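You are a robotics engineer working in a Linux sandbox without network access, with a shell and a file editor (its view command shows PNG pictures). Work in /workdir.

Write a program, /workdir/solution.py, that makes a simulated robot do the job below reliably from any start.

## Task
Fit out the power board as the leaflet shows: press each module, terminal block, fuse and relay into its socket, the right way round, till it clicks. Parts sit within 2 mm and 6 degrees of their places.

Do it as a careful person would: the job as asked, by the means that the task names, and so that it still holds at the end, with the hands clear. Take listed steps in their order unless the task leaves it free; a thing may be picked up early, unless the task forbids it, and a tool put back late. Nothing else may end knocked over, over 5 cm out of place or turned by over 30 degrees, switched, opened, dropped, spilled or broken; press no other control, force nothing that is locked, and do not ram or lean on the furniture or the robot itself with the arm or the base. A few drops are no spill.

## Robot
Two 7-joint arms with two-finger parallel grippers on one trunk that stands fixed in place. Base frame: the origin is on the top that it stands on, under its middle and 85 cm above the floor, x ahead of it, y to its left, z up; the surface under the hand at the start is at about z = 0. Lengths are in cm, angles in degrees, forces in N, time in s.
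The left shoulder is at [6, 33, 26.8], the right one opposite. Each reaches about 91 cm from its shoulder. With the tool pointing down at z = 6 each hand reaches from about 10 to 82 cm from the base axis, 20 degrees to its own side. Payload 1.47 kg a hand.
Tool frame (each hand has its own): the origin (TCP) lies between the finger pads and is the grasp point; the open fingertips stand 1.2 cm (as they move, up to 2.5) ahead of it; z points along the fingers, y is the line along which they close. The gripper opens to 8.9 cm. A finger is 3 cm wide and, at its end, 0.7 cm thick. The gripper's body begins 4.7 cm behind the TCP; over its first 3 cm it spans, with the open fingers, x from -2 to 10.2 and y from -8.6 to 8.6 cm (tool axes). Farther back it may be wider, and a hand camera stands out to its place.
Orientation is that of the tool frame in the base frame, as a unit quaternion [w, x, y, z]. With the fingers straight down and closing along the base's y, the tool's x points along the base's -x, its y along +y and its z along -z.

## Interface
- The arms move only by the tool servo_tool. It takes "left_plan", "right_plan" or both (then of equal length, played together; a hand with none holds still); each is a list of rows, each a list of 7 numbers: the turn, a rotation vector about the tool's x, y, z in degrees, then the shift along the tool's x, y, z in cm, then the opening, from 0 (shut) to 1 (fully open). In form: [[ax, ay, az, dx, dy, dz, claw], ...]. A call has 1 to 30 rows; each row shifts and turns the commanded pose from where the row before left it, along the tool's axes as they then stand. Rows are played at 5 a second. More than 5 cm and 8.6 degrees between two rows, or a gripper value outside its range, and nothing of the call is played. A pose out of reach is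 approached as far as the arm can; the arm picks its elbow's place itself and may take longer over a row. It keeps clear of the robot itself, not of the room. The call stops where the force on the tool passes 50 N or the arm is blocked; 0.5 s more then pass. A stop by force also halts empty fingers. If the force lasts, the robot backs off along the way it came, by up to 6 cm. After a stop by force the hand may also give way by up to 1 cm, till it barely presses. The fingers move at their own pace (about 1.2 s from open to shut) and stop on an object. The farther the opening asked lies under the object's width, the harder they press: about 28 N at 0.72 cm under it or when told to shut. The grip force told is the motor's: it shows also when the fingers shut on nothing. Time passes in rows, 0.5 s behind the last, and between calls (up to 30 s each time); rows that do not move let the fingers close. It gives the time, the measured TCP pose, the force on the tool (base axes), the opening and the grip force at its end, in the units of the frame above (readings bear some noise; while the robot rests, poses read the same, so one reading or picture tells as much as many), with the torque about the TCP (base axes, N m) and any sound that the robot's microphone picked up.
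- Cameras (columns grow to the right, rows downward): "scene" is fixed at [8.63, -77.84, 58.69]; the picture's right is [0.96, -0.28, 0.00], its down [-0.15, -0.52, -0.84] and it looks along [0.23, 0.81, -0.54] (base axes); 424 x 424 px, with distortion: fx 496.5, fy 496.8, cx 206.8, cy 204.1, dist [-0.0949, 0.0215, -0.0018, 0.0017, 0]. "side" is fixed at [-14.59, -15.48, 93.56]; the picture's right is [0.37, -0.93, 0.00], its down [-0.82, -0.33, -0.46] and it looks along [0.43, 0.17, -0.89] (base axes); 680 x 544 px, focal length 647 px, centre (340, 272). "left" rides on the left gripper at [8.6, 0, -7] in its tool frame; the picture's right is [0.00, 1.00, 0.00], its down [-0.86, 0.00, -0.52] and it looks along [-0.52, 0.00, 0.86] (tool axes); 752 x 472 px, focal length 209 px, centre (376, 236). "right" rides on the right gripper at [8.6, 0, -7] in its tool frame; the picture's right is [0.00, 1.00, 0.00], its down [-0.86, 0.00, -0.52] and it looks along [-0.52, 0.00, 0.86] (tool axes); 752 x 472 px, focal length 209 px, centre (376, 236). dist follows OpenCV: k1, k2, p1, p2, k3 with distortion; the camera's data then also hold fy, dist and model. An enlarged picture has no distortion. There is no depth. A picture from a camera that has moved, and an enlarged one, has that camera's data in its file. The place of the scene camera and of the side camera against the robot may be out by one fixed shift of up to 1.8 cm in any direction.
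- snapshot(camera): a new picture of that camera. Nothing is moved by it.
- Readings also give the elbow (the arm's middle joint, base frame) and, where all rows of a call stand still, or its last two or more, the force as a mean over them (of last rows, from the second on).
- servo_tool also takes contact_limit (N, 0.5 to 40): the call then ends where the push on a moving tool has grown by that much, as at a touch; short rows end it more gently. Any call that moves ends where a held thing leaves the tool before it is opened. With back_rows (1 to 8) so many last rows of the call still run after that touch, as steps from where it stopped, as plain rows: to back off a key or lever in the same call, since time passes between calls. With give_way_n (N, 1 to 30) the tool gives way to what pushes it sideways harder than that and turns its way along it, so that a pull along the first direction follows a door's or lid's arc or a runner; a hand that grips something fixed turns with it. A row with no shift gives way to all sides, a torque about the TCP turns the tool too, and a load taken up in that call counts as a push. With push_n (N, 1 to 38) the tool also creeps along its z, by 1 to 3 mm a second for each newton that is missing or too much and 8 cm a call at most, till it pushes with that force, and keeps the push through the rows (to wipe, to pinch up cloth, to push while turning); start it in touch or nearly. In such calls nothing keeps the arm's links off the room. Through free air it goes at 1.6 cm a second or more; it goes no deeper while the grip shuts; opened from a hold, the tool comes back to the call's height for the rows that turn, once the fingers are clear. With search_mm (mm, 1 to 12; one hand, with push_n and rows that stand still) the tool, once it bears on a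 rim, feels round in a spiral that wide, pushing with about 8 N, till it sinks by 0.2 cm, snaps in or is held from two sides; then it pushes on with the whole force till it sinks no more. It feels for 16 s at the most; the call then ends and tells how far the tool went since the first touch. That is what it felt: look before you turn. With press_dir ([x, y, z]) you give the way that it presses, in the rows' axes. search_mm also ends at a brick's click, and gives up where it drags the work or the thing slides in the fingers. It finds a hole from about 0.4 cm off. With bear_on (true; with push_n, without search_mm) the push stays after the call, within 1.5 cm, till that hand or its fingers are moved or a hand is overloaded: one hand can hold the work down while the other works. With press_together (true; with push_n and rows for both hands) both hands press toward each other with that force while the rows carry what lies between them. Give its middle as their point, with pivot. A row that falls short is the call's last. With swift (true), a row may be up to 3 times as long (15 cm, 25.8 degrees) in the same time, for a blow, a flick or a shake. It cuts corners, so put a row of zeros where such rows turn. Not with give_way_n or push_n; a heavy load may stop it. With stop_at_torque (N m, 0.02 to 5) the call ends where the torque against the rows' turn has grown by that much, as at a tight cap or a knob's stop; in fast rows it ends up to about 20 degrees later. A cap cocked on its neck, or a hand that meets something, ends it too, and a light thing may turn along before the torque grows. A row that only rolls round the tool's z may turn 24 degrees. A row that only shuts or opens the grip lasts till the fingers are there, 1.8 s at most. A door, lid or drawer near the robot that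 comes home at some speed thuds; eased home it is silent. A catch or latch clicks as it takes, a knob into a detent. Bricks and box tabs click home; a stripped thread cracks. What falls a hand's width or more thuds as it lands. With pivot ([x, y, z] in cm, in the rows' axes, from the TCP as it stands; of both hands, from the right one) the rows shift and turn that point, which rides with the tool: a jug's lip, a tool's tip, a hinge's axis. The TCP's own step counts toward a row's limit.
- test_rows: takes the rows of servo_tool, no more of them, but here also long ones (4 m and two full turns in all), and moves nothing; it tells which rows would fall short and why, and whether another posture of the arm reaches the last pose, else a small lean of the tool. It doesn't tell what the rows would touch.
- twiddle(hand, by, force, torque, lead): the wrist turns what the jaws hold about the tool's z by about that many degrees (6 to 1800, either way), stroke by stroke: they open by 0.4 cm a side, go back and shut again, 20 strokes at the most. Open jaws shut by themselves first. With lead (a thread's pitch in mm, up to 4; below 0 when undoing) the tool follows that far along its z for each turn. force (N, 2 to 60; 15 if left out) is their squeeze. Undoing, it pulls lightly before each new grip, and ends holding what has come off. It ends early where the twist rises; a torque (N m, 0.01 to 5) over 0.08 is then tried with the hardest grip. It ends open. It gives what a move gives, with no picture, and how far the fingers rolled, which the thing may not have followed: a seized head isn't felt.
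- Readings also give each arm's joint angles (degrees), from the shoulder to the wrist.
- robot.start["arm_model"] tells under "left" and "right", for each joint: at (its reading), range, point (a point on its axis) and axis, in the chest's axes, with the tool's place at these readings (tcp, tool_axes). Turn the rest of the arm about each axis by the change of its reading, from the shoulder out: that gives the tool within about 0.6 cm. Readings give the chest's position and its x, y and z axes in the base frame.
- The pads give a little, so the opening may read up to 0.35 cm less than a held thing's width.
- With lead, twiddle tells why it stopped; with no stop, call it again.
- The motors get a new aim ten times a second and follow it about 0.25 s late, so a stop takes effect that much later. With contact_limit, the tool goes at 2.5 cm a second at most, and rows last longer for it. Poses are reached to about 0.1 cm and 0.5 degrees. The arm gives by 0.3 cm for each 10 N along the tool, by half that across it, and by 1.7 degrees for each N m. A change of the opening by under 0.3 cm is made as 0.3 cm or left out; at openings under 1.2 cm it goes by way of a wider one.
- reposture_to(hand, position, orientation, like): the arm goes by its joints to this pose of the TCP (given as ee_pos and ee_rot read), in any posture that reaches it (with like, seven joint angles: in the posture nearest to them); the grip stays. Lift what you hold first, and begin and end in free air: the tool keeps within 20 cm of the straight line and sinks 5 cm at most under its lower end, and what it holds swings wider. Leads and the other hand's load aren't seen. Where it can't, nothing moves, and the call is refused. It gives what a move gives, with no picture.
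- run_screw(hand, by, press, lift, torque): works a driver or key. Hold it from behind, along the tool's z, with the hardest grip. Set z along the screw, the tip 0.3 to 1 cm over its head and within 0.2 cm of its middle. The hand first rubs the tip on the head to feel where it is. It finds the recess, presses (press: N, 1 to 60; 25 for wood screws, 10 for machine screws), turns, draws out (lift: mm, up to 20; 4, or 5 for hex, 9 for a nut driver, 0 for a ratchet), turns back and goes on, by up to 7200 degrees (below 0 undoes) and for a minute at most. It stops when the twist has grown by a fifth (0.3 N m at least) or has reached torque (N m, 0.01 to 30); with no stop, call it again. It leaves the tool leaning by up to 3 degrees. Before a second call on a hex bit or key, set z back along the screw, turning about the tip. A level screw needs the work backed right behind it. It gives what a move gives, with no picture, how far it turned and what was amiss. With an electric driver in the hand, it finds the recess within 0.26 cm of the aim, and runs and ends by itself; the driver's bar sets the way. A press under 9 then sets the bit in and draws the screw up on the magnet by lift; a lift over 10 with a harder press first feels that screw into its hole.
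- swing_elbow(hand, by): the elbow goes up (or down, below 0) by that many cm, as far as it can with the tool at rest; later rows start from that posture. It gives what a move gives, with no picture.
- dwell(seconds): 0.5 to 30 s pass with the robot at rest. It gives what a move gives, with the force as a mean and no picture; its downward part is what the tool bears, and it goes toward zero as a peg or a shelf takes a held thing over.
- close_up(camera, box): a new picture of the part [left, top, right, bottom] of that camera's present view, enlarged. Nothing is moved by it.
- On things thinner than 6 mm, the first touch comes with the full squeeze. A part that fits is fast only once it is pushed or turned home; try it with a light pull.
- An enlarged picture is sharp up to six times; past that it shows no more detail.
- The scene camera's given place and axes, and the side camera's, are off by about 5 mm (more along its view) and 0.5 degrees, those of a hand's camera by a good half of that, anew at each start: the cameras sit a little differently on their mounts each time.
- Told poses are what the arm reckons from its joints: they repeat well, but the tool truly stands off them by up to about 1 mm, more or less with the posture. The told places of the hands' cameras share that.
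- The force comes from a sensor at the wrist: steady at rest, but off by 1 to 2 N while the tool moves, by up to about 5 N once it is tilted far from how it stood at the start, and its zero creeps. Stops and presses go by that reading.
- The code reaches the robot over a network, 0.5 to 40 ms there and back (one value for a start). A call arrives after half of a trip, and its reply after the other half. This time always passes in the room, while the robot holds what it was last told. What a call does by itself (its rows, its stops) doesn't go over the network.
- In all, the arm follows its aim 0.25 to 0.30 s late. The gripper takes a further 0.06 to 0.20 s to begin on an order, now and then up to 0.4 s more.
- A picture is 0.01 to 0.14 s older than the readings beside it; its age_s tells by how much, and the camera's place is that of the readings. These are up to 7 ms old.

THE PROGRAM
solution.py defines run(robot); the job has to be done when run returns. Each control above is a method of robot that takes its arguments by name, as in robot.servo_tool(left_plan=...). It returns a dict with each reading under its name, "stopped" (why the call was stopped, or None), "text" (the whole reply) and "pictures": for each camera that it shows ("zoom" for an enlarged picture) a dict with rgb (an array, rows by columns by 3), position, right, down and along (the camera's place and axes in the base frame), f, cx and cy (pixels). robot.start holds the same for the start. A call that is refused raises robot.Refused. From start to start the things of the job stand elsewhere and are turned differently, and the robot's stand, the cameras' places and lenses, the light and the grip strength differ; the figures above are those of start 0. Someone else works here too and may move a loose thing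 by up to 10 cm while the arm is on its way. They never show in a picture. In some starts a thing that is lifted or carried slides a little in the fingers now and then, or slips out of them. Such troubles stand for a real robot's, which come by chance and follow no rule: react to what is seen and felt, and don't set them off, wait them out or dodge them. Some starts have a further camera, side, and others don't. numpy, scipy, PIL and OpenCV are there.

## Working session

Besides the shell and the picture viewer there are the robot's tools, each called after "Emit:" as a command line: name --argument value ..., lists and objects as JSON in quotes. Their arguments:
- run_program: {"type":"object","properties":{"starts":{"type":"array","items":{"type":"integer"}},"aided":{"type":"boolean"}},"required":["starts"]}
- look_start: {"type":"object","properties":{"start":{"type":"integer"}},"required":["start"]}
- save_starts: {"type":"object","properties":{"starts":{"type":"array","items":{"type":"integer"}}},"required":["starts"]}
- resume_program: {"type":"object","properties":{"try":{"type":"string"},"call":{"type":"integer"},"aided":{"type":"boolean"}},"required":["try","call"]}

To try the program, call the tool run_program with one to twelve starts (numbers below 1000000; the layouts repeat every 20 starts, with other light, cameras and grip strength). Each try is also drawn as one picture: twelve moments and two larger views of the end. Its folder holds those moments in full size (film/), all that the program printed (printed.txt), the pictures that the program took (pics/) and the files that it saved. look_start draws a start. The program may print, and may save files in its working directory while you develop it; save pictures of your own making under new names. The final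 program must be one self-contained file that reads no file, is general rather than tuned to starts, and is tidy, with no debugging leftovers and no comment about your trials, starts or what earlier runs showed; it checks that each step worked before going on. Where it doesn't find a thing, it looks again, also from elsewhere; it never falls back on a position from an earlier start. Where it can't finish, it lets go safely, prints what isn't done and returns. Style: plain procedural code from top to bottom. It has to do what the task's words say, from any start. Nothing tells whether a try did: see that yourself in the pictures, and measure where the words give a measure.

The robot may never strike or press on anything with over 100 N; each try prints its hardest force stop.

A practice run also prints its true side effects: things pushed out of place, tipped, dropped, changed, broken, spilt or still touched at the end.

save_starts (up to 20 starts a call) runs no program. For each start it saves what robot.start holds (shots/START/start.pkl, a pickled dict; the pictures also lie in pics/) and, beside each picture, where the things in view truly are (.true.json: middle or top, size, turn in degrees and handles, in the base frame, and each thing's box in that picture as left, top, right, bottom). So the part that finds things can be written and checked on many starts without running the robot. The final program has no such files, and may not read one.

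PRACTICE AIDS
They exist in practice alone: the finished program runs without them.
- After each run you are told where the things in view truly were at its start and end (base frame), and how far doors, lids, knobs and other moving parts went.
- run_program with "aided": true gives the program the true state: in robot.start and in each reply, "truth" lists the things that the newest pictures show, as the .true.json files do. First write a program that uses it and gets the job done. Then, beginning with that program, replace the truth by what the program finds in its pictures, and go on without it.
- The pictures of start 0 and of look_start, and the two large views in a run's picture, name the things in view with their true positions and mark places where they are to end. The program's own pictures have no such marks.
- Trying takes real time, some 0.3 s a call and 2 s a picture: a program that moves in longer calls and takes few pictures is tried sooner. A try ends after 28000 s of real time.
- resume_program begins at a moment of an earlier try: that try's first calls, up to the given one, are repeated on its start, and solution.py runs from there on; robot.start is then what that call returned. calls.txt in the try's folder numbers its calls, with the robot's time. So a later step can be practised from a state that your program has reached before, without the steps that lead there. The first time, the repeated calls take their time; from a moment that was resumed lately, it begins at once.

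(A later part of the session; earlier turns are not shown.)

Emit:
run_program --starts '[64,66,69,70,71,73]' --aided true

```text
start 64: the program ran to its end; ended at 917 s after 730 calls; force stops 0; side effects: none; picture: runs/021_start64/film.png
truly, at the start (base frame, cm): plug-in relay middle [28.8, 26.5, 1.4], turned -143.0 degrees; plug-in relay middle [26.4, 11.4, 2.7], turned 0.0 degrees; red blade fuse middle [20.5, 15.2, 1.1], turned -16.0 degrees; blue blade fuse middle [11.5, 7.7, 0.2], turned 38.0 degrees; yellow blade fuse middle [14.2, 23.9, 0.2], turned -118.0 degrees; small terminal block middle [12.3, -14.0, 1.0], turned 140.0 degrees; large terminal block middle [18.0, -17.8, 1.9], turned -85.0 degrees; driver module middle [30.3, -21.6, 1.9], turned -154.0 degrees; controller module middle [26.2, -17.8, 1.6], turned -96.0 degrees; fifth-lowest-row seventh-from-left drawer middle [61.9, -14.9, 26.2], slid to 0.0 (shut 0.0, open 11.8); fourth-lowest-row seventh-from-left drawer middle [61.9, -14.9, 21.7], slid to 0.0 (shut 0.0, open 11.8); fifth-lowest-row sixth-from-left drawer middle [61.9, -9.0, 26.2], slid to 0.0 (shut 0.0, open 11.8); fifth-lowest-row far-right drawer middle [61.4, -20.9, 26.2], slid to 0.4 (shut 0.0, open 11.8); fourth-lowest-row sixth-from-left drawer middle [61.9, -9.0, 21.7], slid to 0.0 (shut 0.0, open 11.8); tied wire coil middle [62.0, -9.0, 21.0], turned -90.0 degrees; bolts drawer middle [61.9, -9.0, 30.7], slid to 0.0 (shut 0.0, open 11.8)
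truly, at the end (base frame, cm): plug-in relay middle [26.3, -1.5, 4.1], turned -90.0 degrees; plug-in relay middle [26.3, 3.5, 4.1], turned -90.0 degrees; red blade fuse middle [22.1, 3.9, 3.3], turned -90.0 degrees; blue blade fuse middle [22.1, 0.7, 3.2], turned -90.0 degrees; yellow blade fuse middle [22.1, -2.5, 3.2], turned -90.0 degrees; small terminal block middle [18.5, 2.5, 3.2], turned -90.0 degrees; large terminal block middle [18.5, -4.3, 3.2], turned -90.0 degrees; driver module middle [26.1, -6.1, 3.3], turned -90.0 degrees; controller module middle [24.3, -10.3, 3.0], turned -90.0 degrees; alcohol dispenser dish middle [20.0, 75.0, 10.0], slid to -0.0 (shut 0.0, open 0.7); servo horn middle [24.9, 42.8, 7.1], turned to -0.0 degrees (shut -92.0, open 92.0); three-way terminal block middle [27.8, 56.5, 0.7], turned -62.0 degrees; practice board middle [22.0, 54.0, 0.8], turned -86.0 degrees; jumper wire middle [22.0, 62.9, 0.2], turned -15.0 degrees; servo angle dial middle [19.1, 43.8, 3.9], turned to -0.0 degrees (shut -90.0, open 90.0); alcohol dispenser middle [20.0, 75.0, 4.4], turned -90.0 degrees
truly, parts that move: fifth-lowest-row seventh-from-left drawer slides from 0 (shut) to 118 (open) mm: 0 at the start, 0 to 0 on the way, 0 at the end; fourth-lowest-row seventh-from-left drawer slides from 0 (shut) to 118 (open) mm: 0 at the start, 0 to 0 on the way, 0 at the end; fifth-lowest-row sixth-from-left drawer slides from 0 (shut) to 118 (open) mm: 0 at the start, 0 to 0 on the way, 0 at the end; fifth-lowest-row far-right drawer slides from 0 (shut) to 118 (open) mm: 4 at the start, 4 to 4 on the way, 4 at the end; fourth-lowest-row sixth-from-left drawer slides from 0 (shut) to 118 (open) mm: 0 at the start, 0 to 0 on the way, 0 at the end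; bolts drawer slides from 0 (shut) to 118 (open) mm: 0 at the start, 0 to 0 on the way, 0 at the end; motors drawer slides from 0 (shut) to 118 (open) mm: 0 at the start, 0 to 0 on the way, 0 at the end; batteries drawer slides from 0 (shut) to 118 (open) mm: 0 at the start, 0 to 0 on the way, 0 at the end
Setback with the large terminal block: the large terminal block is no longer where it was
Setback with the blue blade fuse: the blue blade fuse did not stay between the fingers
All parts are in their sockets.
t 917.0 calls 730

start 66: the program ran to its end; ended at 774 s after 639 calls; force stops 0; side effects: none; picture: runs/021_start66/film.png
truly, at the start (base frame, cm): plug-in relay middle [37.9, 21.8, 1.8], turned 90.0 degrees; plug-in relay middle [34.5, 12.3, 2.7], turned -154.0 degrees; red blade fuse middle [24.5, 15.2, 1.6], turned -93.0 degrees; blue blade fuse middle [23.0, 10.6, 2.2], turned -90.0 degrees; yellow blade fuse middle [18.1, 23.0, 0.2], turned -173.0 degrees; small terminal block middle [33.3, -34.7, 1.0], turned 72.0 degrees; large terminal block middle [23.0, -17.8, 1.9], turned -85.0 degrees; driver module middle [28.4, -30.5, 1.0], turned -22.0 degrees; controller module middle [32.6, -16.2, 1.6], turned -10.0 degrees; power board leaflet middle [47.8, -3.0, 13.3], turned -90.0 degrees; fifth-lowest-row seventh-from-left drawer middle [66.9, -14.9, 26.2], slid to 0.0 (shut 0.0, open 11.8); nuts drawer middle [66.9, -14.9, 30.7], slid to 0.0 (shut 0.0, open 11.8); fifth-lowest-row far-right drawer middle [66.4, -20.9, 26.2], slid to 0.4 (shut 0.0, open 11.8); fourth-lowest-row seventh-from-left drawer middle [66.9, -14.9, 21.7], slid to 0.0 (shut 0.0, open 11.8); fifth-lowest-row sixth-from-left drawer middle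 [66.9, -9.0, 26.2], slid to 0.0 (shut 0.0, open 11.8); bolts drawer middle [66.9, -9.0, 30.7], slid to 0.0 (shut 0.0, open 11.8)
truly, at the end (base frame, cm): plug-in relay middle [31.4, -1.4, 4.2], turned -90.0 degrees; plug-in relay middle [31.3, 3.6, 4.1], turned -90.0 degrees; red blade fuse middle [27.1, 4.0, 3.3], turned 90.0 degrees; blue blade fuse middle [27.1, 0.8, 3.2], turned -90.0 degrees; yellow blade fuse middle [27.1, -2.4, 3.2], turned -90.0 degrees; small terminal block middle [23.5, 2.6, 3.2], turned -90.0 degrees; large terminal block middle [23.5, -4.2, 3.2], turned -90.0 degrees; driver module middle [31.1, -6.0, 3.3], turned -90.0 degrees; controller module middle [29.3, -10.2, 3.0], turned -90.0 degrees; servo horn middle [29.9, 42.8, 7.1], turned to -0.0 degrees (shut -92.0, open 92.0); practice board middle [27.0, 54.0, 0.8], turned -86.0 degrees; three-way terminal block middle [32.8, 56.5, 0.7], turned -62.0 degrees; servo angle dial middle [24.1, 43.8, 3.9], turned to -0.0 degrees (shut -90.0, open 90.0); jumper wire middle [27.0, 62.9, 0.2], turned -15.0 degrees; jumper wire middle [22.9, 60.1, 0.2], turned -55.0 degrees; alcohol dispenser middle [25.0, 75.0, 4.4], turned -90.0 degrees
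truly, parts that move: fifth-lowest-row seventh-from-left drawer slides from 0 (shut) to 118 (open) mm: 0 at the start, 0 to 0 on the way, 0 at the end; nuts drawer slides from 0 (shut) to 118 (open) mm: 0 at the start, 0 to 0 on the way, 0 at the end; fifth-lowest-row far-right drawer slides from 0 (shut) to 118 (open) mm: 4 at the start, 4 to 4 on the way, 4 at the end; fourth-lowest-row seventh-from-left drawer slides from 0 (shut) to 118 (open) mm: 0 at the start, 0 to 0 on the way, 0 at the end; fifth-lowest-row sixth-from-left drawer slides from 0 (shut) to 118 (open) mm: 0 at the start, 0 to 0 on the way, 0 at the end; bolts drawer slides from 0 (shut) to 118 (open) mm: 0 at the start, 0 to 0 on the way, 0 at the end; servo horn turns from -92 (shut) to 92 (open) degrees: -0 at the start, -0 to -0 on the way, -0 at the end; servo angle dial turns from -90 (shut) to 90 (open) degrees: -0 at the start, -0 to -0 on the way, -0 at the end
All parts are in their sockets.
t 774.0 calls 639

start 69: the program ran to its end; ended at 845 s after 671 calls; force stops 0; side effects: none; picture: runs/021_start69/film.png
truly, at the start (base frame, cm): plug-in relay middle [29.7, 24.9, 1.8], turned 93.0 degrees; plug-in relay middle [29.1, 12.3, 2.7], turned 21.0 degrees; red blade fuse middle [16.3, 15.8, 0.2], turned -98.0 degrees; blue blade fuse middle [19.1, 9.9, 1.1], turned -35.0 degrees; yellow blade fuse middle [21.9, 29.1, 0.2], turned 26.0 degrees; small terminal block middle [13.7, -24.7, 1.0], turned 99.0 degrees; large terminal block middle [16.3, -20.6, 0.8], turned 82.0 degrees; driver module middle [34.7, -23.7, 1.9], turned 51.0 degrees; controller module middle [28.6, -19.0, 1.6], turned 125.0 degrees; power board leaflet middle [47.8, -3.0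, 13.3], turned -90.0 degrees; fifth-lowest-row sixth-from-left drawer middle [66.9, -8.9, 26.2], slid to 0.0 (shut 0.0, open 11.8); fifth-lowest-row fifth-from-left drawer middle [66.9, -3.0, 26.2], slid to 0.0 (shut 0.0, open 11.8); fourth-lowest-row sixth-from-left drawer middle [66.9, -8.9, 21.7], slid to 0.0 (shut 0.0, open 11.8); servos drawer middle [66.9, -3.0, 30.7], slid to 0.0 (shut 0.0, open 11.8); fourth-lowest-row fifth-from-left drawer middle [66.9, -3.0, 21.7], slid to 0.0 (shut 0.0, open 11.8); tied wire coil middle [67.0, -8.9, 21.0], turned -90.0 degrees
truly, at the end (base frame, cm): plug-in relay middle [31.3, 3.6, 4.1], turned -90.0 degrees; plug-in relay middle [31.3, -1.4, 4.1], turned -90.0 degrees; red blade fuse middle [27.1, 4.0, 3.3], turned 90.0 degrees; blue blade fuse middle [27.1, 0.8, 3.3], turned 90.0 degrees; yellow blade fuse middle [27.1, -2.4, 3.3], turned -90.0 degrees; small terminal block middle [23.5, 2.6, 3.2], turned -90.0 degrees; large terminal block middle [23.5, -4.2, 3.2], turned -90.0 degrees; driver module middle [31.1, -6.0, 3.3], turned -90.0 degrees; controller module middle [29.3, -10.2, 3.0], turned -90.0 degrees; alcohol dispenser dish middle [25.0, 75.0, 10.0], slid to -0.0 (shut 0.0, open 0.7); servo horn middle [29.9, 42.8, 7.1], turned to -0.0 degrees (shut -92.0, open 92.0); practice board middle [27.0, 54.0, 0.8], turned -86.0 degrees; servo angle dial middle [24.1, 43.8, 3.9], turned to -0.0 degrees (shut -90.0, open 90.0); three-way terminal block middle [32.8, 56.5, 0.7], turned -62.0 degrees; jumper wire middle [26.9, 62.9, 0.2], turned -15.0 degrees; jumper wire middle [22.8, 60.2, 0.2], turned -55.0 degrees
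truly, parts that move: fifth-lowest-row sixth-from-left drawer slides from 0 (shut) to 118 (open) mm: 0 at the start, 0 to 0 on the way, 0 at the end; fifth-lowest-row fifth-from-left drawer slides from 0 (shut) to 118 (open) mm: 0 at the start, 0 to 0 on the way, 0 at the end; fourth-lowest-row sixth-from-left drawer slides from 0 (shut) to 118 (open) mm: 0 at the start, 0 to 0 on the way, 0 at the end; servos drawer slides from 0 (shut) to 118 (open) mm: 0 at the start, 0 to 0 on the way, 0 at the end; fourth-lowest-row fifth-from-left drawer slides from 0 (shut) to 118 (open) mm: 0 at the start, 0 to 0 on the way, 0 at the end; batteries drawer slides from 0 (shut) to 118 (open) mm: 0 at the start, 0 to 0 on the way, 0 at the end; nuts drawer slides from 0 (shut) to 118 (open) mm: 0 at the start, 0 to 0 on the way, 0 at the end; alcohol dispenser dish slides from 0 (shut) to 7 (open) mm: -0 at the start, -0 to -0 on the way, -0 at the end
All parts are in their sockets.
t 845.3 calls 671

start 70: the program ran to its end; ended at 896 s after 737 calls; force stops 0; side effects: none; picture: runs/021_start70/film.png
truly, at the start (base frame, cm): plug-in relay middle [34.0, 19.2, 2.7], turned -125.0 degrees; plug-in relay middle [31.4, 11.4, 2.7], turned 0.0 degrees; red blade fuse middle [26.1, 11.3, 1.1], turned -37.0 degrees; blue blade fuse middle [17.8, 9.1, 0.9], turned -87.0 degrees; yellow blade fuse middle [19.2, 19.5, 1.1], turned 120.0 degrees; small terminal block middle [19.2, -33.6, 1.0], turned -14.0 degrees; large terminal block middle [21.7, -15.2, 1.9], turned 83.0 degrees; driver module middle [33.9, -32.0, 1.0], turned 112.0 degrees; controller module middle [28.9, -18.6, 1.6], turned 33.0 degrees; nuts drawer middle [66.9, -14.9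, 30.7], slid to 0.0 (shut 0.0, open 11.8); fifth-lowest-row seventh-from-left drawer middle [66.9, -14.9, 26.2], slid to 0.0 (shut 0.0, open 11.8); bolts drawer middle [66.9, -9.0, 30.7], slid to 0.0 (shut 0.0, open 11.8); fifth-lowest-row sixth-from-left drawer middle [66.9, -9.0, 26.2], slid to 0.0 (shut 0.0, open 11.8); power board leaflet middle [47.8, -3.0, 13.3], turned -90.0 degrees; fifth-lowest-row far-right drawer middle [66.4, -20.9, 26.2], slid to 0.4 (shut 0.0, open 11.8); fourth-lowest-row seventh-from-left drawer middle [66.9, -14.9, 21.7], slid to 0.0 (shut 0.0, open 11.8)
truly, at the end (base frame, cm): plug-in relay middle [31.3, -1.4, 4.1], turned -90.0 degrees; plug-in relay middle [31.3, 3.6, 4.1], turned -90.0 degrees; red blade fuse middle [27.1, 4.1, 3.3], turned 90.0 degrees; blue blade fuse middle [27.1, 0.8, 3.3], turned -90.0 degrees; yellow blade fuse middle [27.1, -2.4, 3.3], turned -90.0 degrees; small terminal block middle [23.5, 2.6, 3.2], turned -90.0 degrees; large terminal block middle [23.5, -4.2, 3.2], turned -90.0 degrees; driver module middle [31.1, -6.0, 3.3], turned -90.0 degrees; controller module middle [29.3, -10.2, 3.0], turned -90.0 degrees; alcohol dispenser dish middle [25.0, 75.0, 10.0], slid to -0.0 (shut 0.0, open 0.7); servo horn middle [29.9, 42.8, 7.1], turned to -0.0 degrees (shut -92.0, open 92.0); practice board middle [27.0, 54.0, 0.8], turned -86.0 degrees; servo angle dial middle [24.1, 43.8, 3.9], turned to -0.0 degrees (shut -90.0, open 90.0); three-way terminal block middle [32.8, 56.5, 0.7], turned -62.0 degrees; jumper wire middle [27.0, 62.9, 0.2], turned -15.0 degrees; jumper wire middle [22.9, 60.1, 0.2], turned -55.0 degrees
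truly, parts that move: nuts drawer slides from 0 (shut) to 118 (open) mm: 0 at the start, 0 to 0 on the way, 0 at the end; fifth-lowest-row seventh-from-left drawer slides from 0 (shut) to 118 (open) mm: 0 at the start, 0 to 0 on the way, 0 at the end; bolts drawer slides from 0 (shut) to 118 (open) mm: 0 at the start, 0 to 0 on the way, 0 at the end; fifth-lowest-row sixth-from-left drawer slides from 0 (shut) to 118 (open) mm: 0 at the start, 0 to 0 on the way, 0 at the end; fifth-lowest-row far-right drawer slides from 0 (shut) to 118 (open) mm: 4 at the start, 4 to 4 on the way, 4 at the end; fourth-lowest-row seventh-from-left drawer slides from 0 (shut) to 118 (open) mm: 0 at the start, 0 to 0 on the way, 0 at the end; proto drawer slides from 0 (shut) to 118 (open) mm: 0 at the start, 0 to 0 on the way, 0 at the end; motors drawer slides from 0 (shut) to 118 (open) mm: 0 at the start, 0 to 0 on the way, 0 at the end
Setback with the small terminal block: the fingers met something on their way to the small terminal block
All parts are in their sockets.
t 896.2 calls 737

start 71: the program ran to its end; ended at 3154 s after 2018 calls; force stops 0; side effects: none; picture: runs/021_start71/film.png
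truly, at the start (base frame, cm): plug-in relay middle [33.3, 32.2, 1.8], turned 90.0 degrees; plug-in relay middle [23.7, 15.5, 2.7], turned 99.0 degrees; red blade fuse middle [20.1, 19.3, 1.1], turned -177.0 degrees; blue blade fuse middle [15.7, 14.1, 1.1], turned -5.0 degrees; small terminal block middle [20.2, -18.6, 1.9], turned 172.0 degrees; large terminal block middle [15.9, -12.2, 1.9], turned -118.0 degrees; driver module middle [31.0, -22.6, 1.9], turned -34.0 degrees; controller module middle [26.2, -12.8, 1.6], turned -96.0 degrees; small heat sink middle [59.8, -4.0, 25.5], turned -80.0 degrees; batteries drawer middle [61.8, -1.0, 35.0], slid to 0.0 (shut 0.0, open 11.8); bolts drawer middle [61.9, -4.0, 30.7], slid to 0.0 (shut 0.0, open 11.8); breadboard middle [57.0, 2.0, 21.8], turned -90.0 degrees; angle bracket middle [57.9, -4.2, 21.3], turned -108.0 degrees; servos drawer middle [61.9, 2.0, 30.7], slid to 0.0 (shut 0.0, open 11.8); fifth-lowest-row sixth-from-left drawer middle [61.9, -4.0, 26.2], slid to 0.0 (shut 0.0, open 11.8); thick tied wire coil middle [57.1, -10.2, 21.9], turned -60.0 degrees
truly, at the end (base frame, cm): plug-in relay middle [26.3, 8.6, 4.1], turned -90.0 degrees; plug-in relay middle [26.3, 3.6, 4.1], turned -90.0 degrees; red blade fuse middle [22.1, 9.0, 3.3], turned -90.0 degrees; blue blade fuse middle [22.1, 5.8, 3.3], turned 90.0 degrees; yellow blade fuse middle [22.1, 2.6, 3.3], turned -90.0 degrees; small terminal block middle [17.1, -9.5, 1.5], turned -144.0 degrees; large terminal block middle [18.5, 0.8, 3.2], turned -90.0 degrees; driver module middle [26.1, -1.0, 3.3], turned -90.0 degrees; controller module middle [24.3, -5.2, 3.0], turned -90.0 degrees; servo horn middle [24.9, 47.8, 7.1], turned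 to -0.0 degrees (shut -92.0, open 92.0); servo angle dial middle [19.1, 48.8, 3.9], turned to -0.0 degrees (shut -90.0, open 90.0); practice board middle [22.0, 59.0, 0.8], turned -86.0 degrees; three-way terminal block middle [27.8, 61.5, 0.7], turned -62.0 degrees; battery pack middle [24.1, 41.2, 4.6], turned -90.0 degrees; alcohol dispenser dish middle [20.0, 80.0, 10.0], slid to -0.0 (shut 0.0, open 0.7); servo tester switch middle [18.7, 44.4, 3.2], turned to -12.0 degrees (shut -12.0, open 12.0)
truly, parts that move: batteries drawer slides from 0 (shut) to 118 (open) mm: 0 at the start, 0 to 0 on the way, 0 at the end; bolts drawer slides from 0 (shut) to 118 (open) mm: 0 at the start, 0 to 0 on the way, 0 at the end; servos drawer slides from 0 (shut) to 118 (open) mm: 0 at the start, 0 to 0 on the way, 0 at the end; fifth-lowest-row sixth-from-left drawer slides from 0 (shut) to 118 (open) mm: 0 at the start, 0 to 0 on the way, 0 at the end; servo horn turns from -92 (shut) to 92 (open) degrees: -0 at the start, -0 to -0 on the way, -0 at the end; servo angle dial turns from -90 (shut) to 90 (open) degrees: -0 at the start, -0 to -0 on the way, -0 at the end; alcohol dispenser dish slides from 0 (shut) to 7 (open) mm: -0 at the start, -0 to -0 on the way, -0 at the end; servo tester switch turns from -12 (shut) to 12 (open) degrees: -12 at the start, -12 to -12 on the way, -12 at the end
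e blue blade fuse: the fingers met something on their way to the blue blade fuse
Setback with the blue blade fuse: the fingers met something on their way to the blue blade fuse
Setback with the blue blade fuse: the fingers met something on their way to the blue blade fuse
Setback with the blue blade fuse: the fingers met something on their way to the blue blade fuse
Setback with the blue blade fuse: the fingers met something on their way to the blue blade fuse
Setback with the blue blade fuse: the fingers met something on their way to the blue blade fuse
Setback with the blue blade fuse: the fingers met something on their way to the blue blade fuse
Setback with the blue blade fuse: the fingers met something on their way to the blue blade fuse
Setback with the small terminal block: the fingers met something on their way to the small terminal block
Setback with the small terminal block: the fingers met something on their way to the small terminal block
Setback with the small terminal block: the fingers met something on their way to the small terminal block
Setback with the small terminal block: the fingers met something on their way to the small terminal block
Setback with the small terminal block: the fingers met something on their way to the small terminal block
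Setback with the small terminal block: the fingers met something on their way to the small terminal block
Setback with the small terminal block: the fingers met something on their way to the small terminal block
Setback with the small terminal block: the fingers met something on their way to the small terminal block
Setback with the small terminal block: the fingers met something on their way to the small terminal block
Setback with the small terminal block: the fingers met something on their way to the small terminal block
Setback with the small terminal block: the fingers met something on their way to the small terminal block
Setback with the small terminal block: the fingers met something on their way to the small terminal block
Setback with the small terminal block: the fingers met something on their way to the small terminal block
Setback with the small terminal block: the fingers met something on their way to the small terminal block
Setback with the small terminal block: the fingers met something on their way to the small terminal block
Setback with the small terminal block: the fingers met something on their way to the small terminal block
Not done: small terminal block
t 3153.7 calls 2018

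start 73: the program ran to its end; ended at 2484 s after 1528 calls; force stops 0; side effects: none; picture: runs/021_start73/film.png
truly, at the start (base frame, cm): plug-in relay middle [24.6, 19.5, 1.8], turned 168.0 degrees; plug-in relay middle [32.1, 2.4, 2.7], turned 177.0 degrees; red blade fuse middle [23.0, 4.8, 2.2], turned -90.0 degrees; blue blade fuse middle [23.0, 0.6, 2.2], turned -90.0 degrees; yellow blade fuse middle [18.8, 14.9, 0.2], turned -151.0 degrees; small terminal block middle [15.7, -33.0, 0.8], turned -68.0 degrees; large terminal block middle [15.6, -16.3, 0.8], turned 90.0 degrees; driver module middle [34.5, -32.1, 1.9], turned -162.0 degrees; controller module middle [27.0, -26.8, 1.6], turned 31.0 degrees; long relay middle [62.9, 4.9, 26.3], turned -82.0 degrees; relays drawer middle [66.9, 10.8, 30.7], slid to 0.0 (shut 0.0, open 11.8); terminals drawer middle [66.9, 4.9, 30.7], slid to 0.0 (shut 0.0, open 11.8); boards drawer middle [66.8, 7.9, 35.0], slid to 0.0 (shut 0.0, open 11.8); fifth-lowest-row far-left drawer middle [66.9, 10.8, 26.2], slid to 0.0 (shut 0.0, open 11.8); small capacitor middle [67.0, 10.8, 26.1], turned -90.0 degrees; fifth-lowest-row second-from-left drawer middle [66.9, 4.9, 26.2], slid to 0.0 (shut 0.0, open 11.8)
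truly, at the end (base frame, cm): plug-in relay middle [31.3, -6.5, 4.1], turned -90.0 degrees; plug-in relay middle [31.3, -11.4, 4.1], turned -90.0 degrees; red blade fuse middle [27.1, -6.0, 3.3], turned -90.0 degrees; blue blade fuse middle [27.1, -9.3, 3.2], turned -90.0 degrees; yellow blade fuse middle [27.1, -12.5, 3.2], turned 90.0 degrees; small terminal block middle [15.7, -33.0, 0.8], turned -68.0 degrees; large terminal block middle [23.5, -14.3, 3.2], turned -90.0 degrees; driver module middle [31.1, -16.1, 3.3], turned -90.0 degrees; controller module middle [29.3, -20.3, 3.0], turned -90.0 degrees; jumper wire middle [26.9, 52.9, 0.2], turned -15.0 degrees; jumper wire middle [22.9, 50.1, 0.2], turned -55.0 degrees; practice board middle [27.0, 44.0, 0.8], turned -86.0 degrees; three-way terminal block middle [32.8, 46.5, 0.7], turned -62.0 degrees; servo horn middle [29.9, 32.8, 7.1], turned to -0.0 degrees (shut -92.0, open 92.0); servo angle dial middle [24.1, 33.8, 3.9], turned to -0.0 degrees (shut -90.0, open 90.0); jumper wire middle [20.6, 37.8, 0.2], turned 50.0 degrees
truly, parts that move: relays drawer slides from 0 (shut) to 118 (open) mm: 0 at the start, 0 to 0 on the way, 0 at the end; terminals drawer slides from 0 (shut) to 118 (open) mm: 0 at the start, 0 to 0 on the way, 0 at the end; boards drawer slides from 0 (shut) to 118 (open) mm: 0 at the start, 0 to 0 on the way, 0 at the end; fifth-lowest-row far-left drawer slides from 0 (shut) to 118 (open) mm: 0 at the start, 0 to 0 on the way, 0 at the end; fifth-lowest-row second-from-left drawer slides from 0 (shut) to 118 (open) mm: 0 at the start, 0 to 0 on the way, 0 at the end; bolts drawer slides from 0 (shut) to 118 (open) mm: 0 at the start, 0 to 0 on the way, 0 at the end; fifth-lowest-row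 sixth-from-left drawer slides from 0 (shut) to 118 (open) mm: 0 at the start, 0 to 0 on the way, 0 at the end; servos drawer slides from 0 (shut) to 118 (open) mm: 0 at the start, 0 to 0 on the way, 0 at the end
something on their way to the small terminal block
Setback with the small terminal block: the right hand did not get where it was sent: out of reach
Setback with the small terminal block: the left hand did not get where it was sent: out of reach
Setback with the small terminal block: the right hand did not get where it was sent: out of reach
Setback with the small terminal block: the right hand did not get where it was sent: out of reach
Setback with the small terminal block: the fingers met something on their way to the small terminal block
Setback with the small terminal block: the fingers met something on their way to the small terminal block
Setback with the small terminal block: the right hand did not get where it was sent: out of reach
Setback with the yellow blade fuse: the yellow blade fuse is no longer where it was
Setback with the small terminal block: the left hand did not get where it was sent: out of reach
Setback with the small terminal block: the fingers met something on their way to the small terminal block
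Setback with the small terminal block: the fingers met something on their way to the small terminal block
Setback with the small terminal block: the right hand did not get where it was sent: out of reach
Setback with the small terminal block: the left hand did not get where it was sent: out of reach
Setback with the small terminal block: the right hand did not get where it was sent: out of reach
Setback with the small terminal block: the right hand did not get where it was sent: out of reach
Setback with the small terminal block: the fingers met something on their way to the small terminal block
Setback with the small terminal block: the fingers met something on their way to the small terminal block
Setback with the small terminal block: the right hand did not get where it was sent: out of reach
Setback with the small terminal block: the left hand did not get where it was sent: out of reach
Setback with the small terminal block: the right hand did not get where it was sent: out of reach
Setback with the small terminal block: the right hand did not get where it was sent: out of reach
Setback with the small terminal block: the fingers met something on their way to the small terminal block
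Setback with the small terminal block: the fingers met something on their way to the small terminal block
Setback with the small terminal block: the right hand did not get where it was sent: out of reach
Not done: small terminal block
t 2484.4 calls 1528
```

```bash
cd /workdir; ls; wc -l src/*.py; ls runs | tail -20
```

```text
__pycache__
bak
dev
dv.sh
mk.sh
pics
runs
shots
solution.py
src
start0
tr.py
    53 src/a_head.py
    49 src/b_models.py
    76 src/b_models2.py
   151 src/c_fit.py
    71 src/d_arm.py
   138 src/e_space.py
   274 src/f_move.py
   138 src/g_board.py
   264 src/h_search.py
   156 src/i_find.py
   228 src/j_plan.py
   184 src/k_handle.py
   111 src/l_fit.py
   111 src/m_run.py
  2004 total
018_start41
018_start42
018_start43
018_start44
018_start45
018_start47
019_start62
019_start63
019_start64
019_start67
020_start62
020_start63
020_start64
020_start67
021_start64
021_start66
021_start69
021_start70
021_start71
021_start73
```

```bash
cd /workdir; grep -E "SETBACK|PLAN|EXC|WRONG|===== [a-z]" runs/021_start71/dev.txt | cut -c1-220 | head -90
```

```text
===== controller module t 87.8 call 69
PLAN plan_direct left ax1 w1.81/3.0 f0.82 tip [ 0.    0.   -0.08] z [ 0.  0. -1.] cost -23.8 0.6s
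===== driver module t 146.9 call 116
PLAN plan_direct left ax1 w0.90/2.1 f0.84 tip [0.   0.   0.41] z [ 0.  0. -1.] cost -22.6 1.3s
===== large terminal block t 192.4 call 159
PLAN plan_direct left ax0 w1.50/2.7 f0.96 tip [ 0.    0.   -0.42] z [ 0.  0. -1.] cost -25.6 0.5s
===== small terminal block t 241.6 call 204
PLAN plan_direct left ax0 w1.50/2.7 f0.91 tip [ 0.   -0.55 -0.42] z [ 0.  0. -1.] cost -24.1 0.4s
SETBACK close_in<pick_up<fit_once the small terminal block is no longer where it was
PLAN plan_direct none 0.3s
PLAN plan_handover none 0.8s
PLAN plan_pinch left ax2 w2.02/3.2 f0.80 tip [ 0.65 -0.57  0.21] z [-0. -1. -0.] cost -23.7 1.8s
SETBACK slide_over<pinch<pick_up the fingers met something on their way to the small terminal block
PLAN plan_direct none 0.4s
PLAN plan_handover none 0.8s
PLAN plan_pinch left ax0 w1.50/2.7 f0.80 tip [-0.   -0.57  1.4 ] z [ 0. -1. -0.] cost -23.6 1.8s
SETBACK slide_over<pinch<pick_up the fingers met something on their way to the small terminal block
PLAN plan_direct none 0.4s
PLAN plan_handover none 0.8s
PLAN plan_pinch left ax0 w1.50/2.7 f0.80 tip [-0.   -0.57  1.4 ] z [ 0. -1. -0.] cost -23.6 2.0s
SETBACK slide_over<pinch<pick_up the fingers met something on their way to the small terminal block
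PLAN plan_direct none 0.3s
PLAN plan_handover none 0.7s
PLAN plan_pinch left ax2 w2.02/3.2 f0.80 tip [ 0.65 -0.57  0.21] z [-0. -1.  0.] cost -23.4 1.7s
SETBACK slide_over<pinch<pick_up the fingers met something on their way to the small terminal block
PLAN plan_direct none 0.4s
PLAN plan_handover none 0.8s
PLAN plan_pinch right ax2 w2.02/3.2 f0.79 tip [ 0.77 -0.48  0.21] z [ 0.05 -1.   -0.  ] cost -18.4 1.8s
SETBACK slide_over<pinch<pick_up the fingers met something on their way to the small terminal block
PLAN plan_direct none 0.3s
PLAN plan_handover none 0.7s
PLAN plan_pinch right ax0 w1.50/2.7 f0.79 tip [-0.   -0.48  1.42] z [ 0.   -1.    0.05] cost -18.2 1.8s
SETBACK slide_over<pinch<pick_up the fingers met something on their way to the small terminal block
PLAN plan_direct none 0.3s
PLAN plan_handover none 0.7s
PLAN plan_pinch right ax0 w1.50/2.7 f0.78 tip [-0.   -0.48  1.47] z [ 0.   -1.    0.05] cost -18.1 1.8s
SETBACK slide_over<pinch<pick_up the fingers met something on their way to the small terminal block
PLAN plan_direct none 0.3s
PLAN plan_handover none 0.7s
PLAN plan_pinch right ax2 w2.02/3.2 f0.80 tip [ 0.7  -0.57  0.21] z [ 0. -1.  0.] cost -17.8 1.7s
SETBACK slide_over<pinch<pick_up the fingers met something on their way to the small terminal block
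PLAN plan_direct none 0.3s
PLAN plan_handover none 0.7s
PLAN plan_pinch left ax2 w2.02/3.2 f0.80 tip [ 0.7  -0.57  0.21] z [ 0. -1.  0.] cost -17.7 1.6s
SETBACK slide_over<pinch<pick_up the fingers met something on their way to the small terminal block
PLAN plan_direct none 0.3s
PLAN plan_handover none 0.7s
PLAN plan_pinch left ax0 w1.50/2.7 f0.80 tip [-0.   -0.57  1.35] z [ 0. -1. -0.] cost -17.7 1.6s
SETBACK slide_over<pinch<pick_up the fingers met something on their way to the small terminal block
PLAN plan_direct none 0.3s
PLAN plan_handover none 0.6s
PLAN plan_pinch left ax0 w1.50/2.7 f0.80 tip [-0.   -0.57  1.35] z [-0. -1.  0.] cost -17.7 1.5s
SETBACK slide_over<pinch<pick_up the fingers met something on their way to the small terminal block
PLAN plan_direct none 0.3s
PLAN plan_handover none 0.7s
PLAN plan_pinch left ax2 w2.02/3.2 f0.80 tip [ 0.65 -0.57  0.21] z [-0. -1.  0.] cost -17.4 1.7s
SETBACK slide_over<pinch<pick_up the fingers met something on their way to the small terminal block
PLAN plan_direct none 0.3s
PLAN plan_handover none 0.8s
PLAN plan_pinch right ax2 w2.02/3.2 f0.79 tip [ 0.72 -0.48  0.21] z [ 0.05 -1.   -0.  ] cost -12.4 1.8s
SETBACK slide_over<pinch<pick_up the fingers met something on their way to the small terminal block
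PLAN plan_direct none 0.4s
PLAN plan_handover none 0.8s
PLAN plan_pinch right ax0 w1.50/2.7 f0.78 tip [-0.   -0.48  1.47] z [ 0.   -1.    0.05] cost -12.0 1.9s
SETBACK slide_over<pinch<pick_up the fingers met something on their way to the small terminal block
PLAN plan_direct none 0.3s
PLAN plan_handover none 0.8s
PLAN plan_pinch right ax0 w1.50/2.7 f0.78 tip [-0.   -0.48  1.47] z [-0.   -1.    0.05] cost -12.0 1.8s
SETBACK slide_over<pinch<pick_up the fingers met something on their way to the small terminal block
===== red blade fuse t 1056.8 call 708
PLAN plan_direct none 0.3s
PLAN plan_handover none 0.5s
PLAN plan_pinch right ax2 w2.16/3.4 f0.55 tip [ 0.21 -0.61  0.2 ] z [ 1.    0.   -0.05] cost -13.5 2.6s
PLAN plan_direct none 0.3s
PLAN plan_handover right ax1 w1.86/3.1 f0.28 tip [-0.15  0.   -1.04] z [-1.    0.   -0.05] cost -15.0 2.3s 
===== blue blade fuse t 1181.2 call 801
PLAN plan_direct none 0.5s
PLAN plan_handover none 0.5s
PLAN plan_pinch right ax2 w1.90/3.1 f0.59 tip [-0.21  0.8   0.29] z [-1.    0.   -0.05] cost -17.3 1.6s
SETBACK slide_over<pinch<pick_up the fingers met something on their way to the blue blade fuse
PLAN plan_direct none 0.4s
PLAN plan_handover none 0.3s
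PLAN plan_pinch right ax2 w1.90/3.1 f0.59 tip [-0.21  0.8   0.29] z [-1.    0.   -0.05] cost -17.3 1.5s
SETBACK slide_over<pinch<pick_up the fingers met something on their way to the blue blade fuse
PLAN plan_direct none 0.5s
PLAN plan_handover none 0.4s
PLAN plan_pinch right ax2 w1.90/3.1 f0.59 tip [-0.21  0.85  0.29] z [-1.    0.   -0.05] cost -11.2 1.5s
SETBACK slide_over<pinch<pick_up the fingers met something on their way to the blue blade fuse
PLAN plan_direct none 0.5s
PLAN plan_handover none 0.4s
```

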